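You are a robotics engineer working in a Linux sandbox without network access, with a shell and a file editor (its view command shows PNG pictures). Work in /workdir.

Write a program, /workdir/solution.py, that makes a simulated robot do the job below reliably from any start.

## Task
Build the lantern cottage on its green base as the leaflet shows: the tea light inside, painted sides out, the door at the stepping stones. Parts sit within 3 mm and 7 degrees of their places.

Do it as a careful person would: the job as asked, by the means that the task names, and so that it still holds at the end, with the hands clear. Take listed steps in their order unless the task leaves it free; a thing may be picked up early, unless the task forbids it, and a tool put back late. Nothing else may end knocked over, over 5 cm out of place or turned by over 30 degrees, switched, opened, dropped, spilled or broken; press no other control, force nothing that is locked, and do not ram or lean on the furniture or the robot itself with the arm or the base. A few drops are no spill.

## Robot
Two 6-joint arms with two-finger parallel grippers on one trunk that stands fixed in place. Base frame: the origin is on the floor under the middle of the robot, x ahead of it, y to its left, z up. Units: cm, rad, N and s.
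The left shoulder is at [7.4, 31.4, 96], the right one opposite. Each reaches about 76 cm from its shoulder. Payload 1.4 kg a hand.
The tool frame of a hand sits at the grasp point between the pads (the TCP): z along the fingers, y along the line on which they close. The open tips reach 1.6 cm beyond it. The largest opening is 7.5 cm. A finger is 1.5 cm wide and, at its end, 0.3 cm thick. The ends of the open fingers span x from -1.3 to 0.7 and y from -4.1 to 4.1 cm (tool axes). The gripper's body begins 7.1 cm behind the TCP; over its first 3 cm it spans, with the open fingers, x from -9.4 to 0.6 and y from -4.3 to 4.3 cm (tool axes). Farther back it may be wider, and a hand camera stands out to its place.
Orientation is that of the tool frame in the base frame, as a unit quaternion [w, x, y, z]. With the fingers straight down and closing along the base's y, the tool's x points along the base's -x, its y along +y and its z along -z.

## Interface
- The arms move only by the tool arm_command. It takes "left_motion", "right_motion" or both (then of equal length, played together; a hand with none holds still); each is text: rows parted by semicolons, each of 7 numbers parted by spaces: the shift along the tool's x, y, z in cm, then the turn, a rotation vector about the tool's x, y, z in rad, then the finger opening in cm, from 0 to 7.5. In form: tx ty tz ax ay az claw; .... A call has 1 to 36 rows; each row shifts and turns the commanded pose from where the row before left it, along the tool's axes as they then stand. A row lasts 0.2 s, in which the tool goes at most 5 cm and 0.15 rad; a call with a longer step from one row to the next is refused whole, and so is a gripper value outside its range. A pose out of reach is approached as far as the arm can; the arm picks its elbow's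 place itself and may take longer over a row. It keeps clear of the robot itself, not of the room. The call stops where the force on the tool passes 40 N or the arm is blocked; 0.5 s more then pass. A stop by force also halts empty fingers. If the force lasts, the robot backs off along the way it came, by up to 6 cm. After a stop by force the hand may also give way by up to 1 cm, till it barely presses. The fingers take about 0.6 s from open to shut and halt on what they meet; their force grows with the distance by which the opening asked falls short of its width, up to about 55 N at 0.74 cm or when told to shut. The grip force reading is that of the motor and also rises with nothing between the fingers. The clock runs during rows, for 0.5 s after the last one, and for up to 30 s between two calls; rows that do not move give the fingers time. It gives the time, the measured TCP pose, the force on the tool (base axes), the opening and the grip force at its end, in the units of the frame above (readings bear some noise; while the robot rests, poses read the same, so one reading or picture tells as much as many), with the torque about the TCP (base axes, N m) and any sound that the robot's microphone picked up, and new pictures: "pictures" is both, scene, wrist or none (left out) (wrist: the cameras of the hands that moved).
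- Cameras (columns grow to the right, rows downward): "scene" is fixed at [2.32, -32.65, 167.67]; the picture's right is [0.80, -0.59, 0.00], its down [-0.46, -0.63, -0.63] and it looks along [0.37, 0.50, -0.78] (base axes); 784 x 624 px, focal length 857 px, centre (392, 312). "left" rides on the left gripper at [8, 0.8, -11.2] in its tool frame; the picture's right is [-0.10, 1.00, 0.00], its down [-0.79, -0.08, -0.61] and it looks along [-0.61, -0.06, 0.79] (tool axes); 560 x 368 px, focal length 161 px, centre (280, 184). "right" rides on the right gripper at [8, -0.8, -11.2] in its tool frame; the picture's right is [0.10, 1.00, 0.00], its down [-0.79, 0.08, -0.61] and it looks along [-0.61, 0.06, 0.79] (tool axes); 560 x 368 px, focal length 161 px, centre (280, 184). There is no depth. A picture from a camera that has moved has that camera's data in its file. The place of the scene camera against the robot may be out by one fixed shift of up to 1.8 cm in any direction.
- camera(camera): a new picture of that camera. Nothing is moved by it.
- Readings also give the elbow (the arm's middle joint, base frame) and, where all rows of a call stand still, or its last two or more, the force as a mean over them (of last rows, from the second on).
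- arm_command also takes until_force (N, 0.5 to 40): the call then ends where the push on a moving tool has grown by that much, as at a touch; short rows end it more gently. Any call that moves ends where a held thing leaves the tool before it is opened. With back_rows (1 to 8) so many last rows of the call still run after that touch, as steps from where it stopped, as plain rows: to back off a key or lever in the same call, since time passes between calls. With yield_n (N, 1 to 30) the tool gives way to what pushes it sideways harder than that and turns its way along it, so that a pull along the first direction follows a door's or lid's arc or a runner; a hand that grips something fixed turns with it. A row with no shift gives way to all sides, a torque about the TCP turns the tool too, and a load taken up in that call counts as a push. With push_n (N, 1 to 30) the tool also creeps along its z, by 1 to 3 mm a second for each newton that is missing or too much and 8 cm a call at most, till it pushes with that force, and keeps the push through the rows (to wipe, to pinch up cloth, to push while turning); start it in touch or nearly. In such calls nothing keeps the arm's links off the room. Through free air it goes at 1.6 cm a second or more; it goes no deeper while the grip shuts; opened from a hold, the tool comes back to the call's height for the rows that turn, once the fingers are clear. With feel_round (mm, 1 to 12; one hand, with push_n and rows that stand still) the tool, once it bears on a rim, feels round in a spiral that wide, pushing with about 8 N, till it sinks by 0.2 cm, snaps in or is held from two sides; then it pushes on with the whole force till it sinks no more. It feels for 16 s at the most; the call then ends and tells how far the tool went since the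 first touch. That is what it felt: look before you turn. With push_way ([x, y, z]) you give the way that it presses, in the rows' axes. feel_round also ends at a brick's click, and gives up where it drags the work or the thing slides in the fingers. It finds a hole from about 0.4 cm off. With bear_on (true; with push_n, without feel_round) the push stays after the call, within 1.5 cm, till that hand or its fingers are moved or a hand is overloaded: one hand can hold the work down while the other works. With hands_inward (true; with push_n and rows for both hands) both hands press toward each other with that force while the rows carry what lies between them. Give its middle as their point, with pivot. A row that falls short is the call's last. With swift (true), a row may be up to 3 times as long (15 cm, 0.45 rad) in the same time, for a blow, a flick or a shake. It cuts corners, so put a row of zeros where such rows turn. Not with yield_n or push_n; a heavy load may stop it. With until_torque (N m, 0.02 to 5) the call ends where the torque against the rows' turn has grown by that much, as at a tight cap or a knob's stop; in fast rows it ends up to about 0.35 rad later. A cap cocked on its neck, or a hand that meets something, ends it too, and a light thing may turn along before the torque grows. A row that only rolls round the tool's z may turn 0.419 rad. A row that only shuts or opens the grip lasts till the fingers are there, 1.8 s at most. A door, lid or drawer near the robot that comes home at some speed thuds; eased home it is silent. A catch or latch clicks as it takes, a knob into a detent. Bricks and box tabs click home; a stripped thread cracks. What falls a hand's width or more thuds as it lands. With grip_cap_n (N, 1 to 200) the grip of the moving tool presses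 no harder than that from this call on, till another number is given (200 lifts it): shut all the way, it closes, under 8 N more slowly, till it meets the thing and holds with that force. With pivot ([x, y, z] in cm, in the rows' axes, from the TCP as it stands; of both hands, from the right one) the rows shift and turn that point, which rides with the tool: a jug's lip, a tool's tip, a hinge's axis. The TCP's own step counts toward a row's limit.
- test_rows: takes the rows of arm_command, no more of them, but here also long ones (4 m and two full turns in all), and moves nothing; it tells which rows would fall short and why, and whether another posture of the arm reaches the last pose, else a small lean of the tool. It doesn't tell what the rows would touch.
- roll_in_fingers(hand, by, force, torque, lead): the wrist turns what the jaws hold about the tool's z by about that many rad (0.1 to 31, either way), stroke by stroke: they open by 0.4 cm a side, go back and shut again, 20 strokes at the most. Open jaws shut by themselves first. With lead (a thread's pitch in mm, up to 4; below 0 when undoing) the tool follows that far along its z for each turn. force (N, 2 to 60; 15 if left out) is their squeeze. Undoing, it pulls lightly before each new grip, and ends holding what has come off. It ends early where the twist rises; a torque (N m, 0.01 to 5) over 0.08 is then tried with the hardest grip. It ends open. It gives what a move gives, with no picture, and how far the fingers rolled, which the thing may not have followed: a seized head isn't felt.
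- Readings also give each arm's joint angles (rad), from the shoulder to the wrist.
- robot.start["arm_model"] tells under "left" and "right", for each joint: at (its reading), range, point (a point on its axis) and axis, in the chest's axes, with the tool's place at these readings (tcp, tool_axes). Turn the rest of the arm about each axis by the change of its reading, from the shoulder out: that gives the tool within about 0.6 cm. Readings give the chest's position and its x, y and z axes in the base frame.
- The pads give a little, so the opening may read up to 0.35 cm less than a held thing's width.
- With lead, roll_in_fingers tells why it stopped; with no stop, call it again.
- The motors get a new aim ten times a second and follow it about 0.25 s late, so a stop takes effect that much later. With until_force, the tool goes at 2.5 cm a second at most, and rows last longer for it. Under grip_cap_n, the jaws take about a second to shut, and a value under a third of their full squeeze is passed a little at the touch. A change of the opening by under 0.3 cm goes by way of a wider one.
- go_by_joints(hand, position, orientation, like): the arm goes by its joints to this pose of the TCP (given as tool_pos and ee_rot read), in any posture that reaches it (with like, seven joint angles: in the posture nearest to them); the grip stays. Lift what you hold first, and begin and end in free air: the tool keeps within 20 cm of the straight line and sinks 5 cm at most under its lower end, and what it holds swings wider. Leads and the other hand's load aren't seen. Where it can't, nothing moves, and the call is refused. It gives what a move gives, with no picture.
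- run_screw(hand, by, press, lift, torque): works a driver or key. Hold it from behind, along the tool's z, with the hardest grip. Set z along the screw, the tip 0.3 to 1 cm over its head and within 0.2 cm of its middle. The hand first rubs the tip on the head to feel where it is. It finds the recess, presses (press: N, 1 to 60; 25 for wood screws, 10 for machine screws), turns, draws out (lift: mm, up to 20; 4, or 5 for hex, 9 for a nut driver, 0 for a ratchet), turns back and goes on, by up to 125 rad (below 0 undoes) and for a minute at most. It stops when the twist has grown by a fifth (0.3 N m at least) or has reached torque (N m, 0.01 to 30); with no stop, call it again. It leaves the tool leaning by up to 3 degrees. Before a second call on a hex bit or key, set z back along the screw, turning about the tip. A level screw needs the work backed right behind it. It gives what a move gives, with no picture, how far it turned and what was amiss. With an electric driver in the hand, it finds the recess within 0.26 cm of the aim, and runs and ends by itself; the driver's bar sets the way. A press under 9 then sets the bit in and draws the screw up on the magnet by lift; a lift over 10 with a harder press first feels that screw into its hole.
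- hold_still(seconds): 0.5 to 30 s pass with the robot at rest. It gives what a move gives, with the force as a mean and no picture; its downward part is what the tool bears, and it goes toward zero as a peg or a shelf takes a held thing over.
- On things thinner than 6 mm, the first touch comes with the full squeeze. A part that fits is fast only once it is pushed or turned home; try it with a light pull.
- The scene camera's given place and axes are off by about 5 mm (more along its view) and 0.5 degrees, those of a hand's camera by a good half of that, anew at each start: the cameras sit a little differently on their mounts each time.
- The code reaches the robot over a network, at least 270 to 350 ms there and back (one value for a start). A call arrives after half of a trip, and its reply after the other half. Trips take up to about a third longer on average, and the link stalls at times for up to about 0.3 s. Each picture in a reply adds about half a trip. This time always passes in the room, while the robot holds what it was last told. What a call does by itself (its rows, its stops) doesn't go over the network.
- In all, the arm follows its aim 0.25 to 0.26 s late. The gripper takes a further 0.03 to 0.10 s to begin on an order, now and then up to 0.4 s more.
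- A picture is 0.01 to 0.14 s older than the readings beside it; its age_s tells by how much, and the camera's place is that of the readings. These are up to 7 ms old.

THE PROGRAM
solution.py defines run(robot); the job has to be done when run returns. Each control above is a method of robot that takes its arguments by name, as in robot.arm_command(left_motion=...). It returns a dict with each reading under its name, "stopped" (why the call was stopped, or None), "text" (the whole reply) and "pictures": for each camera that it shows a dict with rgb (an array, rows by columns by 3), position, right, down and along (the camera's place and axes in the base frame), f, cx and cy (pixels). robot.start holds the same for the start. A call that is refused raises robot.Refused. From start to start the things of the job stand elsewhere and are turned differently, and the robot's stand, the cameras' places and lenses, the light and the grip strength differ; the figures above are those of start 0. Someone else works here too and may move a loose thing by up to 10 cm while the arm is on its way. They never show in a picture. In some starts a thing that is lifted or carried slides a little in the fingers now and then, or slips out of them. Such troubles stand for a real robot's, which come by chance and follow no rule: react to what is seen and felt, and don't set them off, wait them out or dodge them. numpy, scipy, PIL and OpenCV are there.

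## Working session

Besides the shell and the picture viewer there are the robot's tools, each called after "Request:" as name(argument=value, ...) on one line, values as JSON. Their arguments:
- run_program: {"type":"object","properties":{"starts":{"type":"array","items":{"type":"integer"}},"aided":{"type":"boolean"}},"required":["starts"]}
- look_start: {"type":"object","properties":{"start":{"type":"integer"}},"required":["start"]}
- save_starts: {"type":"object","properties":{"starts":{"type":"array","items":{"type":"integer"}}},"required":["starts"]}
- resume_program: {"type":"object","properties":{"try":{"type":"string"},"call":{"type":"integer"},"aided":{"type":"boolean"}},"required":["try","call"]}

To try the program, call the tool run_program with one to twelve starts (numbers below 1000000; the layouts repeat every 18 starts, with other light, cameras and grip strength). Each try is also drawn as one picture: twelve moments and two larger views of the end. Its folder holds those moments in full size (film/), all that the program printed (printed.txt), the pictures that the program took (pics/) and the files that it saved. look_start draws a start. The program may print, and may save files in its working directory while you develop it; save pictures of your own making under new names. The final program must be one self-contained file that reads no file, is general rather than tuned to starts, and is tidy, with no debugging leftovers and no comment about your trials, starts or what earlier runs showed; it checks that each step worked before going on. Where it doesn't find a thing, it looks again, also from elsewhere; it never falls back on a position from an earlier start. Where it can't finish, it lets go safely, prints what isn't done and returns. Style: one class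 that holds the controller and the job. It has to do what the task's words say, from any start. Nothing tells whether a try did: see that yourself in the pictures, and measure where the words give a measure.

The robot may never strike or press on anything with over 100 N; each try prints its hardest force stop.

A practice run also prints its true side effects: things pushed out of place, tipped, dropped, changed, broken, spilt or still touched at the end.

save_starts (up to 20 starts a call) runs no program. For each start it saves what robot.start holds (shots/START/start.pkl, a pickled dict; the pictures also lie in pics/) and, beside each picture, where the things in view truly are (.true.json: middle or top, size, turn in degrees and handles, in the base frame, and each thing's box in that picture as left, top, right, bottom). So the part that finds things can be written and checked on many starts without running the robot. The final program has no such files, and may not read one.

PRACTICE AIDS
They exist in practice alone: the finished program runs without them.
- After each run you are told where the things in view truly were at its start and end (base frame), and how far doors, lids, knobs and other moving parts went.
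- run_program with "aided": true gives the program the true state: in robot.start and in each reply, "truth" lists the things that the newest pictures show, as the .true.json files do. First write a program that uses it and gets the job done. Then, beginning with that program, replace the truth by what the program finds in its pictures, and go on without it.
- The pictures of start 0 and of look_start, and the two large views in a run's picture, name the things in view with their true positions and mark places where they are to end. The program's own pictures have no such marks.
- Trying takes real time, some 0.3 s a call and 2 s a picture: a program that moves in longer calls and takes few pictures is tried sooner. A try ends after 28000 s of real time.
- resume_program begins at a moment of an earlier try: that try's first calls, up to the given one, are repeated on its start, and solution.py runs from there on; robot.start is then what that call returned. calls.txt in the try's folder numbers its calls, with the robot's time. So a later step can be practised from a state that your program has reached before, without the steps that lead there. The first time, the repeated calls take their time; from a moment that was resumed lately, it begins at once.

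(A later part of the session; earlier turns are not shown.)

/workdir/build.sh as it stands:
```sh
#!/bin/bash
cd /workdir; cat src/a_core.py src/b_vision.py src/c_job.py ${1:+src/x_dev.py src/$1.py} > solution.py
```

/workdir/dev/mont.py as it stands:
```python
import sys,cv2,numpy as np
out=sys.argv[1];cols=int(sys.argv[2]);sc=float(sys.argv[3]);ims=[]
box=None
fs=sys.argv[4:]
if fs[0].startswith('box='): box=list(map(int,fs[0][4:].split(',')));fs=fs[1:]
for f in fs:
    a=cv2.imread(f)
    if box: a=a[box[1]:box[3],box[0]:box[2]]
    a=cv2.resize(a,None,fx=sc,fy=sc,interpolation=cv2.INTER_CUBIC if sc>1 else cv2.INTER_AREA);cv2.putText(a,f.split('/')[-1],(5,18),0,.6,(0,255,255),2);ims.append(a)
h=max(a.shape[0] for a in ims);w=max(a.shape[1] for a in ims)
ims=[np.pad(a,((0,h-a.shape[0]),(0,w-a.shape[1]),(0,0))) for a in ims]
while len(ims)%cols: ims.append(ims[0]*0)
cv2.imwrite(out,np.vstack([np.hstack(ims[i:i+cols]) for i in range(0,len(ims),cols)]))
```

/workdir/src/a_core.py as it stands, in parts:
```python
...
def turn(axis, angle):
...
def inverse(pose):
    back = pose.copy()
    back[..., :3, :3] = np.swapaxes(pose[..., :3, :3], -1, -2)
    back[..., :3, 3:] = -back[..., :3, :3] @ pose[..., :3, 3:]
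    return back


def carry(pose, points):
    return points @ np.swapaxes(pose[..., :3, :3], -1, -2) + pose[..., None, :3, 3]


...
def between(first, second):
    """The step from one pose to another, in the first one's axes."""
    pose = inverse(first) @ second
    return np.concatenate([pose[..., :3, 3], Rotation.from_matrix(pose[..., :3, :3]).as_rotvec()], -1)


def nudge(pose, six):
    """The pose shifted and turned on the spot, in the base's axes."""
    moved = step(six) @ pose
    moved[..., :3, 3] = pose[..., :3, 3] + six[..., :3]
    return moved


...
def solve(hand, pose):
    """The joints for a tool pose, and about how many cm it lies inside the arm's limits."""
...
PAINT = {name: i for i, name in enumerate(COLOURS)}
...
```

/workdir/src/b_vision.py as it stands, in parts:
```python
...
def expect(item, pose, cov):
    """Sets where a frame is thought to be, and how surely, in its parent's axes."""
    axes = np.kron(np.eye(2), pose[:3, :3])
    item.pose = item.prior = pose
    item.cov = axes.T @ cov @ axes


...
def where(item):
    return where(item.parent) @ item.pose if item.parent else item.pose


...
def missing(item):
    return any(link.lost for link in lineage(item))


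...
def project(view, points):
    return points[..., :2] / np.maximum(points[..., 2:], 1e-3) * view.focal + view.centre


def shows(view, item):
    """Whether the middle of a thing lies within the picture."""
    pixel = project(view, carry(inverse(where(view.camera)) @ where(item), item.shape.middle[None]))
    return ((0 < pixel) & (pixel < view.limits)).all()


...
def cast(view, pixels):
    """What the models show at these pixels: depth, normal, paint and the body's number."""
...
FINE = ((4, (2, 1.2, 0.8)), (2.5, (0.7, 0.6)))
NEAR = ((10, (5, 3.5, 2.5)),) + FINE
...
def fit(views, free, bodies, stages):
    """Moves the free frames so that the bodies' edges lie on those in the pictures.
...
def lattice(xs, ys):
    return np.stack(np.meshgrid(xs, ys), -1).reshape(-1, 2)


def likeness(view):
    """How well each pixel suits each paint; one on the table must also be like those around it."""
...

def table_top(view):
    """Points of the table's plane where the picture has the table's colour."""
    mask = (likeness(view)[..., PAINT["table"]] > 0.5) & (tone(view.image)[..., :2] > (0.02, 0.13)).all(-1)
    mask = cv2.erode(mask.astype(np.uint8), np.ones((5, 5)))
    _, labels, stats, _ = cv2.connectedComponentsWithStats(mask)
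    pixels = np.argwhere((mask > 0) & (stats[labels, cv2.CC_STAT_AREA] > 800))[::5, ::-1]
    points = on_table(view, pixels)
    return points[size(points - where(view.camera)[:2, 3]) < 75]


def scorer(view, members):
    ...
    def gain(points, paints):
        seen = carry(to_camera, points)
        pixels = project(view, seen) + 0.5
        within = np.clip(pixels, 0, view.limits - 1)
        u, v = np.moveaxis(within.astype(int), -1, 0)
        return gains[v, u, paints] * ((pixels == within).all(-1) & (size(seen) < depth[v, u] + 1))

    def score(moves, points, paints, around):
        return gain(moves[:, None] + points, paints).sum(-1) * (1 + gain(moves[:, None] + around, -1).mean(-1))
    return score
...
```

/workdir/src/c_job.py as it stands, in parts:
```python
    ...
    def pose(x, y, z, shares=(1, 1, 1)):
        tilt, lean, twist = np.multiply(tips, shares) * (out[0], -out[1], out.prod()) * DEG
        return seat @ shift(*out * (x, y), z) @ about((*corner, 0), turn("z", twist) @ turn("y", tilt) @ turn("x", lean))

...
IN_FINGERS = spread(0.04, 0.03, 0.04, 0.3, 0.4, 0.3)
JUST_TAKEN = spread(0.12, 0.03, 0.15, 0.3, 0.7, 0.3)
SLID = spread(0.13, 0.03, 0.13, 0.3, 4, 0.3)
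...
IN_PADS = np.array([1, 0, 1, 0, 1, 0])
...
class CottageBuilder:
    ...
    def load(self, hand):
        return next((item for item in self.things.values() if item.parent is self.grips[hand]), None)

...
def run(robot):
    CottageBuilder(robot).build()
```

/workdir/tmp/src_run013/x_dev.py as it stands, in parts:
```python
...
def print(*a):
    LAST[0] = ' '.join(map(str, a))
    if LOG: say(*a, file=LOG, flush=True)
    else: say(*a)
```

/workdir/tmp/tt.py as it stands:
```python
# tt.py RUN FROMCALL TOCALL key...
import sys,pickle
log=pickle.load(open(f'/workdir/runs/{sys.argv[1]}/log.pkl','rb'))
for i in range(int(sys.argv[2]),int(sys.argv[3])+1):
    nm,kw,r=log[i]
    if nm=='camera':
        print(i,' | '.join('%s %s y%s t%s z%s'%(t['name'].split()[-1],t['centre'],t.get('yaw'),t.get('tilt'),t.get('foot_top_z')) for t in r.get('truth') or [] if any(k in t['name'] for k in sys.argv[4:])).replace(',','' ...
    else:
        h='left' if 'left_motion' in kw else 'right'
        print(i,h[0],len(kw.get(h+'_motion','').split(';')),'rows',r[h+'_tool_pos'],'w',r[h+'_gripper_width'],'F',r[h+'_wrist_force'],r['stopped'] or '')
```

```bash
cd /workdir; python tmp/tt.py 014_start17 46 54 window; python dev/mont.py tmp/m.jpg 2 0.6 runs/014_start17/look017.jpg runs/014_start17/look018.jpg runs/014_start17/look019.jpg runs/014_start17/look021.jpg;  python tmp/v.py 014_start13 15 32 gerv | cut -c1-170
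```

```text
46 r 4 rows [59.22, -3.3, 81.87] w 4.49 F [-0.1, -0.6, 0.0] 
47 gable [59.4 -4.3 80.0] y-96.0 t0 z[74.7 85.3]
48 r 1 rows [59.35, -3.25, 81.84] w 1.16 F [-0.5, 0.1, 0.7] 
49 r 5 rows [59.19, -3.5, 84.62] w 1.16 F [-0.5, -0.5, -1.6] 
50 gable [58.8 -4.3 80.5] y-96.0 t3 z[75.2 85.8]
51 r 18 rows [39.19, 12.35, 86.31] w 1.16 F [2.5, 2.5, -0.9] 
52 gable [39.3 11.2 81.6] y-85.0 t10 z[76.0 87.2]
53 r 3 rows [39.6, 13.66, 85.94] w 1.16 F [1.2, 1.1, -0.1] 
54 gable [39.7 12.8 81.3] y-84.0 t11 z[76.0 86.7]
   fresh [-0.02 0.00 0.00 0.00 0.40 0.00]
 18 c44 g[-.40 -.03 -.24 -0.4 0.4 0.1] e[-1.4 -.21 -1.5 0.1] WG 67 .51
   width 1.16
PLACE WG right way None c44
 19 c47 g[-.42 -.02 -.26 0.0 0.4 -0.1] e[-1.5 .02 -1.8 -0.1] r[-.01 -.15 4.0 -0.1 -0.6 -0.7] WG 74 .44
 20 c49 g[-.39 -.01 -.24 0.0 0.3 -0.2] e[-1.5 .13 -1.8 -0.1] r[.02 -.03 2.4 0.3 0.0 0.4] WG 76 .37
 21 c51 g[-.41 -.02 -.25 0.2 0.3 -0.4] e[-1.6 .12 -1.8 -0.1] r[-.05 .01 2.4 0.1 0.2 0.2] WG 76 .39
 22 c53 g[-.42 -.02 -.25 0.3 0.1 -0.5] e[-1.6 .12 -1.8 -0.1] r[-.11 .00 2.4 -0.0 0.4 0.4] WG 76 .41
 23 c55 g[-.41 -.02 -.25 0.3 0.2 -0.4] e[-1.6 .10 -1.8 -0.1] r[-.11 .00 2.4 -0.2 0.2 0.2] WG 76 .41
 24 c57 g[-.41 -.03 -.24 0.2 0.3 -0.5] e[-1.6 .08 -1.7 0.0] r[-.20 -.06 2.3 -0.3 0.7 0.3] WG 77 .40
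 25 c59 g[-.40 -.03 -.24 0.4 0.2 -0.6] e[-1.6 .12 -1.6 0.0] r[-.28 -.08 2.3 0.0 0.9 0.3] WG 76 .40
 26 c61 g[-.38 -.03 -.22 0.4 0.2 -0.6] e[-1.6 .06 -1.6 0.1] r[-.32 -.09 2.3 -0.2 1.3 0.4] WG 76 .38
 27 c63 g[-.39 -.03 -.22 0.3 0.3 -0.5] e[-1.5 .00 -1.6 0.1] r[-.36 -.12 2.3 -0.6 1.5 0.3] WG 76 .36
Setback: the right hand doesn't get to its aim.
PLACE WG right way None c63
 28 c65 g[-.40 -.08 -.24 -0.6 0.4 -0.3] e[-1.4 .02 -1.8 -0.3] r[.20 -.09 2.4 -1.3 -0.4 -1.9] WG 96 .63
 29 c67 g[-.39 -.09 -.23 -0.7 0.4 -0.3] e[-1.4 .09 -1.6 0.2] r[-1.1 -.77 2.3 -1.6 2.9 -0.8] WG 96 .65
 30 c69 g[-.40 -.09 -.24 -0.7 0.5 -0.3] e[-1.4 .01 -1.6 0.2] r[-1.2 -.75 2.3 -1.6 2.9 -0.6] WG 97 .66
 31 c71 g[-.40 -.09 -.24 -0.6 0.5 -0.4] e[-1.5 .02 -1.5 0.2] r[-1.3 -.76 2.3 -1.3 3.4 -0.3] WG 97 .64
 32 c73 g[-.40 -.09 -.24 -0.8 0.5 -0.2] e[-1.5 .07 -1.5 0.3] r[-1.4 -.84 2.3 -1.7 3.8 -0.3] WG 97 .61
Setback: the right hand doesn't get to its aim.
PLACE WG right way None c73
```

View /workdir/tmp/m.jpg

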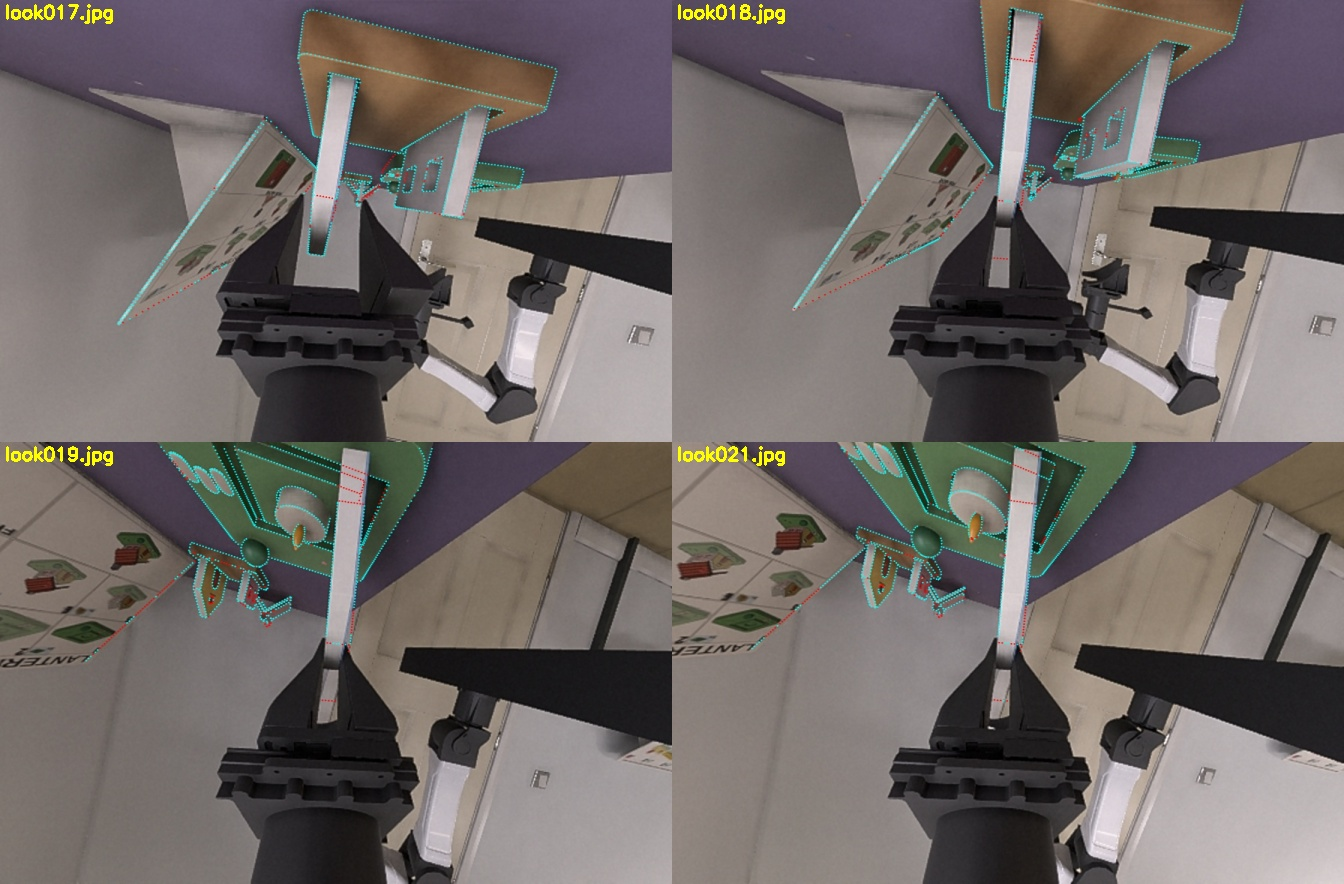

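```bash
cd /workdir; ls runs | tr '\n' ' ' | sed 's/_start/:/g' | fold -w 220; echo; grep -B3 "slipped" runs/*/dev.txt | grep "slipped\|PICK\|PLACE" | cut -c1-120; grep -l slipped runs/*/printed.txt | wc -l
```

```text
002:1 003:4 006:10 006:7 007:25 007:43 007:7 008:0 008:1 008:10 008:11 008:2 008:3 008:4 008:5 008:6 008:7 008:8 008:9 009:12 009:13 009:14 009:15 009:16 009:17 009:18 009:19 009:21 009:22 009:24 009:27 010:12 010:2 010:
7 011:0 011:11 011:12 011:2 011:7 012:2 012:7 013:0 013:1 013:2 013:3 013:4 013:5 013:6 013:7 014:10 014:11 014:12 014:13 014:14 014:15 014:16 014:17 014:18 014:25 014:8 014:9 
runs/011_start0/dev.txt-PLACE roof left way None c349
runs/011_start0/dev.txt:the roof slipped out of the fingers
runs/013_start6/dev.txt-PLACE roof left way None c278
runs/013_start6/dev.txt:Setback: the roof slipped out of the fingers.
runs/014_start16/dev.txt-PLACE roof left way 0 c156
runs/014_start16/dev.txt:Setback: the roof slipped out of the fingers.
3
```

```bash
cd /workdir; cat > tmp/slips.py <<'E'
import pickle,glob,numpy as np,sys
from scipy.spatial.transform import Rotation
for f in sorted(glob.glob('runs/*/log.pkl')):
    if len(sys.argv)>1 and not any(a in f for a in sys.argv[1:]): continue
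    try: log=pickle.load(open(f,'rb'))
    except Exception as e: continue
    held={}; last=None; out=[]
    for i,(nm,kw,r) in enumerate(log):
        if nm=='arm_command':
            last=r; h='left' if 'left_motion' in kw else 'right'
            if h+'_motion' not in kw: continue
            op=float(kw[h+'_motion'].split(';')[-1].split()[-1])
            if op>0.5: held.pop(h,None)
            elif h not in held and r.get('truth'):
                p=np.array(r[h+'_tool_pos']); c=[t for t in r['truth'] if 'foot_top_z' in t and 'stand' not in t['name'] and 'base' not in t['name']]
                if not c: continue
                t=min(c,key=lambda t:np.linalg.norm(np.array(t['centre'])+(0,0,.35*np.ptp(t['foot_top_z']))-p)); w,*v=r[h+'_ee_rot']; R=Rotation.from_quat([*v,w]).as_matrix()
                held[h]=[t['name'],(np.array(t['centre'])-p)@R,i,0,t['centre'][2]]
        elif nm=='camera' and last and kw['camera'] in held and r.get('truth'):
            h=kw['camera']; n,rel,i0,k,z0=held[h]; p=np.array(last[h+'_tool_pos']); c=[t for t in r['truth'] if t['name']==n]
            if not c: continue
            t=min(c,key=lambda t:np.linalg.norm(np.array(t['centre'])-p)); w,*v=last[h+'_ee_rot']; R=Rotation.from_quat([*v,w]).as_matrix()
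            now=(np.array(t['centre'])-p)@R; d=now-rel
            if np.linalg.norm(d)>1.1: out.append('%s c%d look%d d%.1f dz%.1f tilt%s w%.1f'%(n.split()[-1],i,k,np.linalg.norm(d),(R@d)[2],t.get('tilt'),last[h+'_gripper_width']))
            held[h][1]=now; held[h][3]+=1
    if out: print(f.split('/')[1],' | '.join(out[:5]),flush=True)
E
python tmp/slips.py 008 009 01
```

```text
010_start2 gable c289 look1 d1.2 dz-0.0 tilt7 w1.1
010_start7 light c56 look16 d1.3 dz0.3 tilt6 w3.5 | light c87 look30 d1.4 dz-0.5 tilt5 w3.5
011_start2 light c23 look1 d1.4 dz0.1 tilt10 w3.6 | gable c71 look1 d1.2 dz-0.2 tilt12 w1.2 | wall c192 look1 d1.6 dz0.3 tilt9 w1.1 | roof c287 look1 d1.4 dz-0.4 tilt2 w1.3
013_start1 gable c68 look1 d1.3 dz0.9 tilt1 w1.2 | gable c90 look1 d2.3 dz-1.2 tilt11 w1.2 | gable c123 look17 d2.1 dz-0.0 tilt4 w1.2 | gable c143 look1 d2.4 dz-0.6 tilt10 w1.2 | wall c246 look1 d1.3 dz-1.0 tilt10 w1.2
013_start2 light c22 look1 d1.2 dz0.4 tilt10 w3.6 | gable c45 look1 d1.4 dz-0.2 tilt12 w1.2 | roof c142 look1 d1.2 dz-0.4 tilt0 w1.4
013_start3 wall c81 look1 d1.4 dz-1.1 tilt10 w1.1 | wall c107 look0 d1.2 dz-1.2 tilt3 w1.1 | wall c130 look1 d1.3 dz0.4 tilt9 w1.1 | wall c169 look19 d1.4 dz0.5 tilt2 w1.1 | wall c193 look1 d1.2 dz-0.6 tilt10 w1.1
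013_start4 roof c247 look1 d1.1 dz0.1 tilt2 w1.4
013_start5 gable c46 look1 d1.2 dz-0.4 tilt11 w1.2 | wall c97 look1 d1.2 dz-0.8 tilt10 w1.1 | gable c120 look1 d1.3 dz-0.7 tilt6 w1.2 | gable c142 look1 d1.8 dz-0.8 tilt10 w1.2 | chimney c207 look1 d3.4 dz-2.2 tilt13 w2.2
013_start6 light c44 look1 d1.6 dz0.3 tilt11 w3.6 | gable c125 look28 d1.1 dz-0.6 tilt3 w1.1 | wall c197 look1 d1.6 dz-0.8 tilt10 w1.1 | gable c222 look1 d1.7 dz-0.4 tilt10 w1.1 | chimney c341 look1 d2.0 dz0.6 tilt12 w2.3
014_start13 gable c44 look0 d2.4 dz-2.4 tilt8 w1.2
014_start16 gable c46 look1 d1.1 dz-0.4 tilt11 w1.1 | roof c156 look0 d3.1 dz-3.1 tilt0 w1.5
014_start17 gable c50 look0 d2.3 dz-2.3 tilt3 w1.2 | gable c170 look60 d1.3 dz-0.8 tilt19 w1.1 | gable c226 look87 d3.4 dz1.4 tilt59 w1.2 | gable c239 look93 d1.4 dz1.0 tilt71 w1.2
014_start8 gable c95 look1 d1.4 dz-0.4 tilt11 w1.2 | chimney c212 look1 d1.2 dz0.6 tilt13 w2.2
014_start9 light c21 look1 d1.3 dz0.1 tilt10 w3.6 | gable c44 look1 d1.2 dz-0.2 tilt1 w1.1 | gable c65 look1 d2.5 dz-0.9 tilt10 w1.1 | wall c92 look1 d1.5 dz-0.6 tilt9 w1.1 | wall c116 look1 d1.8 dz-1.5 tilt10 w1.1
```

```bash
cd /workdir; python dev/mont.py tmp/m.jpg 2 0.6 runs/014_start10/look076.jpg runs/014_start10/look077.jpg runs/014_start10/look088.jpg runs/014_start10/look098.jpg; python tmp/v.py 014_start10 86 110 vt | cut -c1-140 | tail -32
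```

```text
 93 c219 roof 537 .80
 94 c221 roof 537 .78
   sunk True
  T (44.5 0.3 84.3 -80 0 79.8 88.8)
RESULT roof seated
  T (44.4 0.3 84.3 -80 0 79.8 88.8)
PICK chimney right c224
 97 c229 leaflet 71 .62
   fresh [-0.06 0.00 0.01 0.00 0.17 0.00]
 99 c234 leaflet 103 .64, chimney 65 .72
   width 2.23
PLACE chimney right way 13 c234
 100 c236 chimney 64 .79
 101 c238 chimney 65 .75
 102 c240 chimney 65 .75
 103 c242 chimney 64 .79
   caught True looks 1
 104 c245 chimney 62 .78
   sunk False
  T (41.4 -0.4 89.1 -171 0 87.6 90.5)
 105 c247 chimney 66 .80
RESULT chimney held
  T (41.4 -0.3 92.7 -171 1 91.3 94.1)
PLACE chimney right way 12 c247
 106 c249 chimney 66 .81
 107 c251 chimney 66 .77
 108 c253 chimney 63 .78
 109 c255 chimney 65 .78
   caught True looks 1
 110 c258 chimney 63 .78
   sunk True
  T (41.1 -0.1 89.1 -170 1 87.6 90.5)
```

View /workdir/tmp/m.jpg

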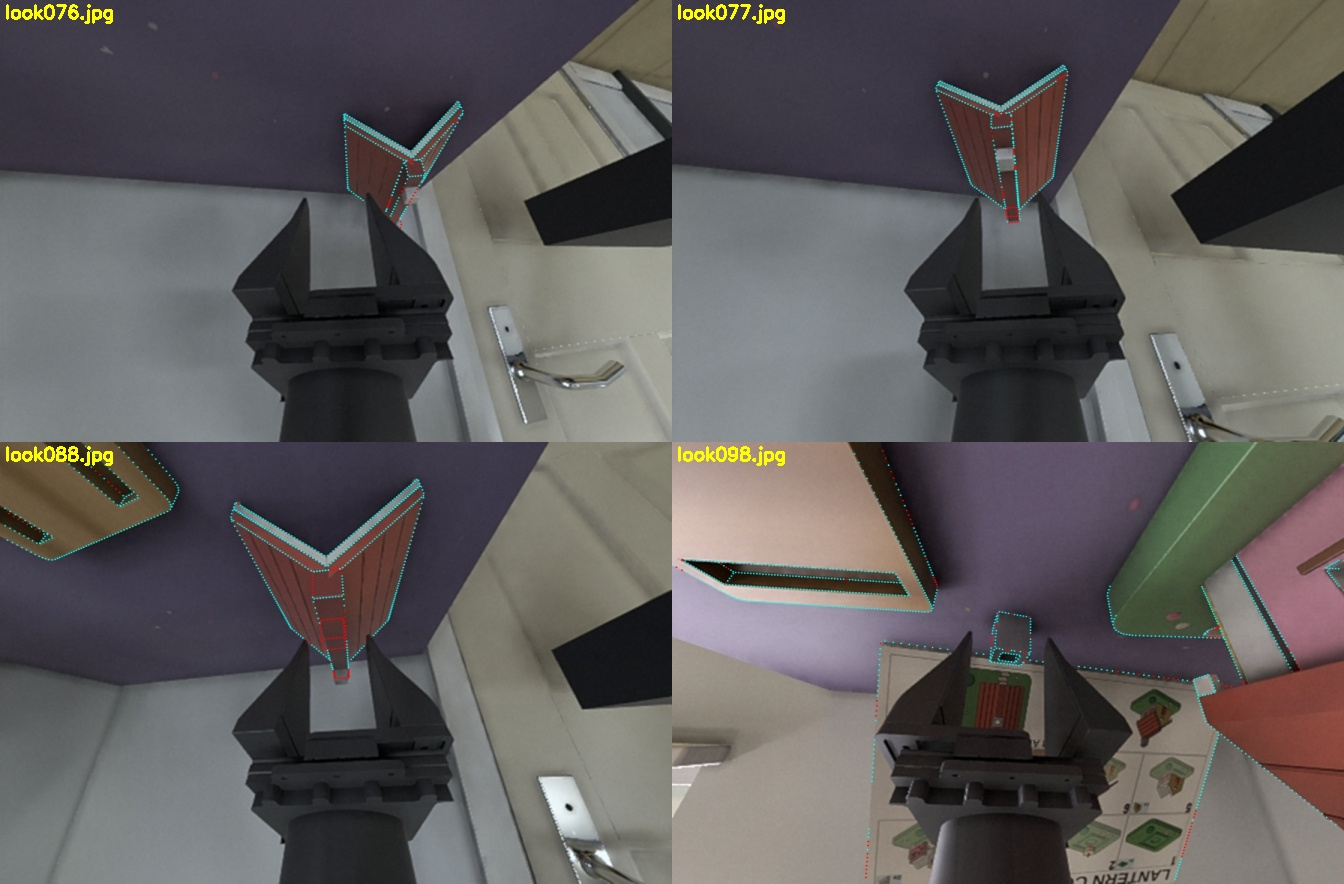

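```bash
cd /workdir; cp -r src tmp/src_run014; python - <<'E'
import re
p='src/b_vision.py'; s=open(p).read()
s=s.replace('''def table_top(view):''','''def colour_gain(views, item, moved, pose):
    """By how many pixels the pictures' colours suit a thing better if a frame that it rides on has another pose."""
    total, old = 0.0, moved.pose
    for view in views:
        corners = []
        for moved.pose in (pose, old):
            corners += list(project(view, carry(inverse(where(view.camera)) @ where(item), item.shape.points)))
        low, high = np.clip([np.min(corners, 0), np.max(corners, 0)], 0, view.limits - 1).astype(int)
        pixels = lattice(*(range(a, b + 1, 2) for a, b in zip(low, high)))
        paints = []
        for moved.pose in (pose, old):
            paints.append(cast(view, pixels)[2])
        likes = likeness(view)[pixels[:, 1], pixels[:, 0], paints]
        total += 4 * (likes[0] - likes[1])[(np.array(paints) != PAINT["any"]).all(0)].sum()
    return total


def table_top(view):''')
s=s.replace("(1 + gain(moves[:, None] + around, -1).mean(-1))","(1 + gain(moves[:, None] + around, -1).sum(-1) / max(len(around), 1))")
open(p,'w').write(s)
E
cat > tmp/flip.py <<'E'
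import sys; sys.argv=[sys.argv[0]]+sys.argv[1:]
exec(open('/workdir/tmp/rp.py').read().split("class Fake")[0])
def one(run):
    log=pickle.load(open(f'/workdir/runs/{run}/log.pkl','rb')); snaps,_=pickle.load(open(f'/workdir/runs/{run}/snaps.pkl','rb')); out=[]
    for (n,ci,(st,v,wanted,crowded)) in snaps:
        roof=st['things']['roof']
        if missing(roof) or not (wanted and wanted.name in('roof','chimney') or n%6==0): continue
        v.image=log[ci][2]['pictures'][v.tool.name]['rgb'].astype(np.float32)
        things=[t for t in st['things'].values() if not missing(t)]; v.bodies=v.hands+things; v.table=st['table']
        if not shows(v,roof): continue
        seen=fit([v],[v.tool],things,NEAR)
        if seen['roof'].share<0.62: continue
        out.append('%s%d'%('*' if wanted is roof else '',colour_gain([v],roof,roof,roof.pose@turn('z',np.pi))))
    return run+' '+' '.join(out)
from multiprocessing import Pool
with Pool(2) as p: print('\n'.join(p.map(one,args,1)))
E
export OMP_NUM_THREADS=1; time python tmp/flip.py $(ls runs | grep "^01[34]")
```

```text
013_start0 0 0 0 0 1 *-383 -445 *-282 *-329 -455 *-350 *-159 -79 -273
013_start1 0 2 0 0 0 0 0 -26 *-283 -130 -185 *-249 -4 0 *-637 -815 -3861
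013_start2 -5 -35 -485 *-343 *-95 -58 -355
013_start3 -15 -113 *-392 -403 -464 *-310 *-108 -29 *-15 *97 76 71 68 *24 *105 67 59 62 *15 -6 -13 *-139 -147 -395
013_start4 0 -10 0 -2 0 0 *-290 -87 -222 *-351 *-25 -20 -372 *-316 1 0 *-987 -1072 -2133 *-1363
013_start5 0 0 0 *-310 -391 *-314 *-322 -336 *-272 *-322 -233 -673
013_start6 -5 0 0 2 0 0 *-275 -255 -271 -274 *-331 -425 *-365 *-311 -317 -123 *-213 *-121 -414
013_start7 0 0 0 -4 -29 0
014_start10 0 0 -5 0 *-308 -360 *-326 *283 413 188 *157 *405 398 *306 *213 109 *227 159 -313
014_start11 
014_start12 0 0 *-387 -364 -403 *-291 1 48 *-558 -1704
014_start13 -31 *-178 -410 *-287 *-938 -903 -2136
014_start14 0 -2 -1 0 *-327 170 *-46 *-215 -148 -537
014_start15 0 0 -118 13 *-355 -41 -105 *-281 -6 *-120 -598
014_start16 0 0 0 -35 *-252 *-257 -288 -281 -287 -278 -310 *-288 *-269 -292 -284 -291 *-287 *5 -64
014_start17 4 0 -1 1 0 2 0 0 0 0 0 0 0 0 0 0
014_start18 0 -11 *-350 -173 *-51 *-327 -467 *-348 *-136 -95 -341
014_start25 0 0 0 *-304 -359 *-308 *-142 -1 -686
014_start8 -92 13 -618 *-314 -348 -194 *-66 *187 -713 -1431
014_start9 0 0 *-364 -481 -475 *-353 -12 *-1088 -2515
real	1m14.455s
user	2m19.694s
sys	0m4.293s
```

```bash
cd /workdir; cat > tmp/flip2.py <<'E'
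import sys
exec(open('/workdir/tmp/rp.py').read().split("class Fake")[0])
def one(run):
    log=pickle.load(open(f'/workdir/runs/{run}/log.pkl','rb')); snaps,_=pickle.load(open(f'/workdir/runs/{run}/snaps.pkl','rb')); out=[]
    for (n,ci,(st,v,wanted,crowded)) in snaps:
        if not wanted or missing(wanted) or not('wall' in wanted.name or 'gable' in wanted.name): continue
        v.image=log[ci][2]['pictures'][v.tool.name]['rgb'].astype(np.float32)
        things=[t for t in st['things'].values() if not missing(t)]; v.bodies=v.hands+things; v.table=st['table']
        seen=fit([v],[v.tool,wanted],things,NEAR)
        out.append('%d'%(colour_gain([v],wanted,wanted,wanted.pose@turn('z',np.pi))))
    return run[2:].replace('start','')+' '+' '.join(out[:16])
from multiprocessing import Pool
with Pool(2) as p: print('\n'.join(p.map(one,args,1)))
E
export OMP_NUM_THREADS=1; time python tmp/flip2.py $(ls runs | grep "^01[34]")
```

```text
3_0 0 38 17 -107 0 -2 -10 -136 9 -125 0
3_1 -73 -72 -10 -68 -48 0 -13 10 -77 -64 -13 66 -363 -154
3_2 0 0 0 -45 0 -9 1 7 11
3_3 -310 -30 -5 -29 -71 -10 -34 -109 -59 0 -271 -172
3_4 -65 -53 -40 -176 0 -14 -273 -58 0 0
3_5 -51 0 -12 10 -145 -22 -9 -141 -13 1
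3_6 -137 -48 -42 -1 -42 -19 -82 -22 -15 0
3_7 -63 -36 -33 -25 -66 -28 -2 18 6 -25 -34 5 44 132 46 216
4_10 0 0 -33 1 0 10 0 -43 58 4
4_11 9 -35 -40 -18 3 -26 4 -298 -561 -431 -372 -734 -575 -603 -634 -796
4_12 0 -7 -6 -1 -24 -138 -119 -22 -247 -13
4_13 -77 -13 0 -80 -13 -2 0 0 -15 0
4_14 -61 -47 -196 -14 0 0 -104 0 0 -2
4_15 0 0 -17 -5 -70 -46 37 -8 112 10
4_16 -12 -226 0 0 -45 0 0 -16 -6 0
4_17 0
4_18 0 -25 0 8 1 -8 -131 13
4_25 -21 -26 -57 -34 -51 -117 -44 76 127 0 3
4_8 0 0 0 0 0 0 -490 1
4_9 -4 -55 0 0 0 -27 -233 -146 31 0
real	1m0.982s
user	1m51.770s
sys	0m3.573s
```

```bash
cd /workdir; cat > tmp/big.py <<'E'
import sys
exec(open('/workdir/tmp/rp.py').read().split("class Fake")[0])
def one(run):
    log=pickle.load(open(f'/workdir/runs/{run}/log.pkl','rb')); snaps,_=pickle.load(open(f'/workdir/runs/{run}/snaps.pkl','rb')); out=[]
    cnt=0
    for (n,ci,(st,v,wanted,crowded)) in snaps:
        grip=st['grips'][v.tool.name]; part=next((t for t in st['things'].values() if t.parent is grip),None)
        if not part or crowded: continue
        fresh=grip.cov[0,0]>IN_FINGERS[0,0]*2
        if not fresh and not wanted: continue
        if n>20 and run in('014_start13','014_start17'): continue
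        v.image=log[ci][2]['pictures'][v.tool.name]['rgb'].astype(np.float32)
        things=[t for t in st['things'].values() if not missing(t)]; v.bodies=v.hands+things; v.table=st['table']
        fit([v],[v.tool],[t for t in things if t is not part],NEAR)
        prior=grip.prior; down=np.r_[-(prior@part.pose)[:3,2],0,0,0]*IN_PADS
        gs=[(0,JUST_TAKEN if fresh else IN_FINGERS,FINE,0)]+[(d,SLID+np.outer(down,down)*.3**2,NEAR,1.5) for d in (.4,1.3,2.2,3.1)]
        res=[]
        for sunk,cov,stages,cost in gs:
            expect(grip,nudge(prior,sunk*down),cov); seen=fit([v],[grip],[part],stages)[part.name]
            moved=between(grip.prior,grip.pose); res.append((4*seen.votes-cost-moved@np.linalg.solve(grip.cov,moved)/2,grip.pose))
        b=max(res[:2],key=lambda r:r[0]); grip.pose=b[1]
        out.append((run,n,part.name,fresh,[r[0]-b[0] for r in res[2:]],[colour_gain([v],part,grip,r[1]) for r in res[2:]]))
    return out
from multiprocessing import Pool
with Pool(2) as p: R=sum(p.map(one,args,1),[])
pickle.dump(R,open('/workdir/tmp/big.pkl','wb'))
print(len(R))
for r in R:
    if max(r[4])>0 or max(r[5])>100 or (r[0][-2:] in('13','17') and r[1]>17): print(r[0][2:],r[1],r[2],int(r[3]),np.round(r[4],1),np.round(r[5]).astype(int))
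E
export OMP_NUM_THREADS=1; time python tmp/big.py $(ls runs | grep "^01[34]")
```

```text
319
3_start1 139 chimney 1 [-8.8 -9.4 -7.5] [128 -19 -66]
3_start3 46 first wall 1 [ 4.  -0.3 -5.9] [  -1   -2 -225]
3_start5 41 first wall 0 [ 5.   2.6 -4.7] [ 39  42 -36]
3_start5 87 chimney 1 [-14.6 -16.3 -14.6] [ 78 129  89]
3_start6 41 window gable 0 [-1.5  0.3  0.5] [464 320 335]
3_start6 49 window gable 0 [ 0.2 -1.3 -1.5] [ 169 -138 -130]
4_start13 18 window gable 1 [4.4 7.3 3.7] [465 448 409]
4_start16 65 roof 1 [-0.5  8.3 11.3] [406 384 371]
4_start17 18 window gable 1 [-0.4  2.2  2. ] [739 619 729]
4_start17 19 window gable 0 [-2.1 -0.4  1.8] [751 831 822]
real	2m2.047s
user	3m43.187s
sys	0m5.422s
```

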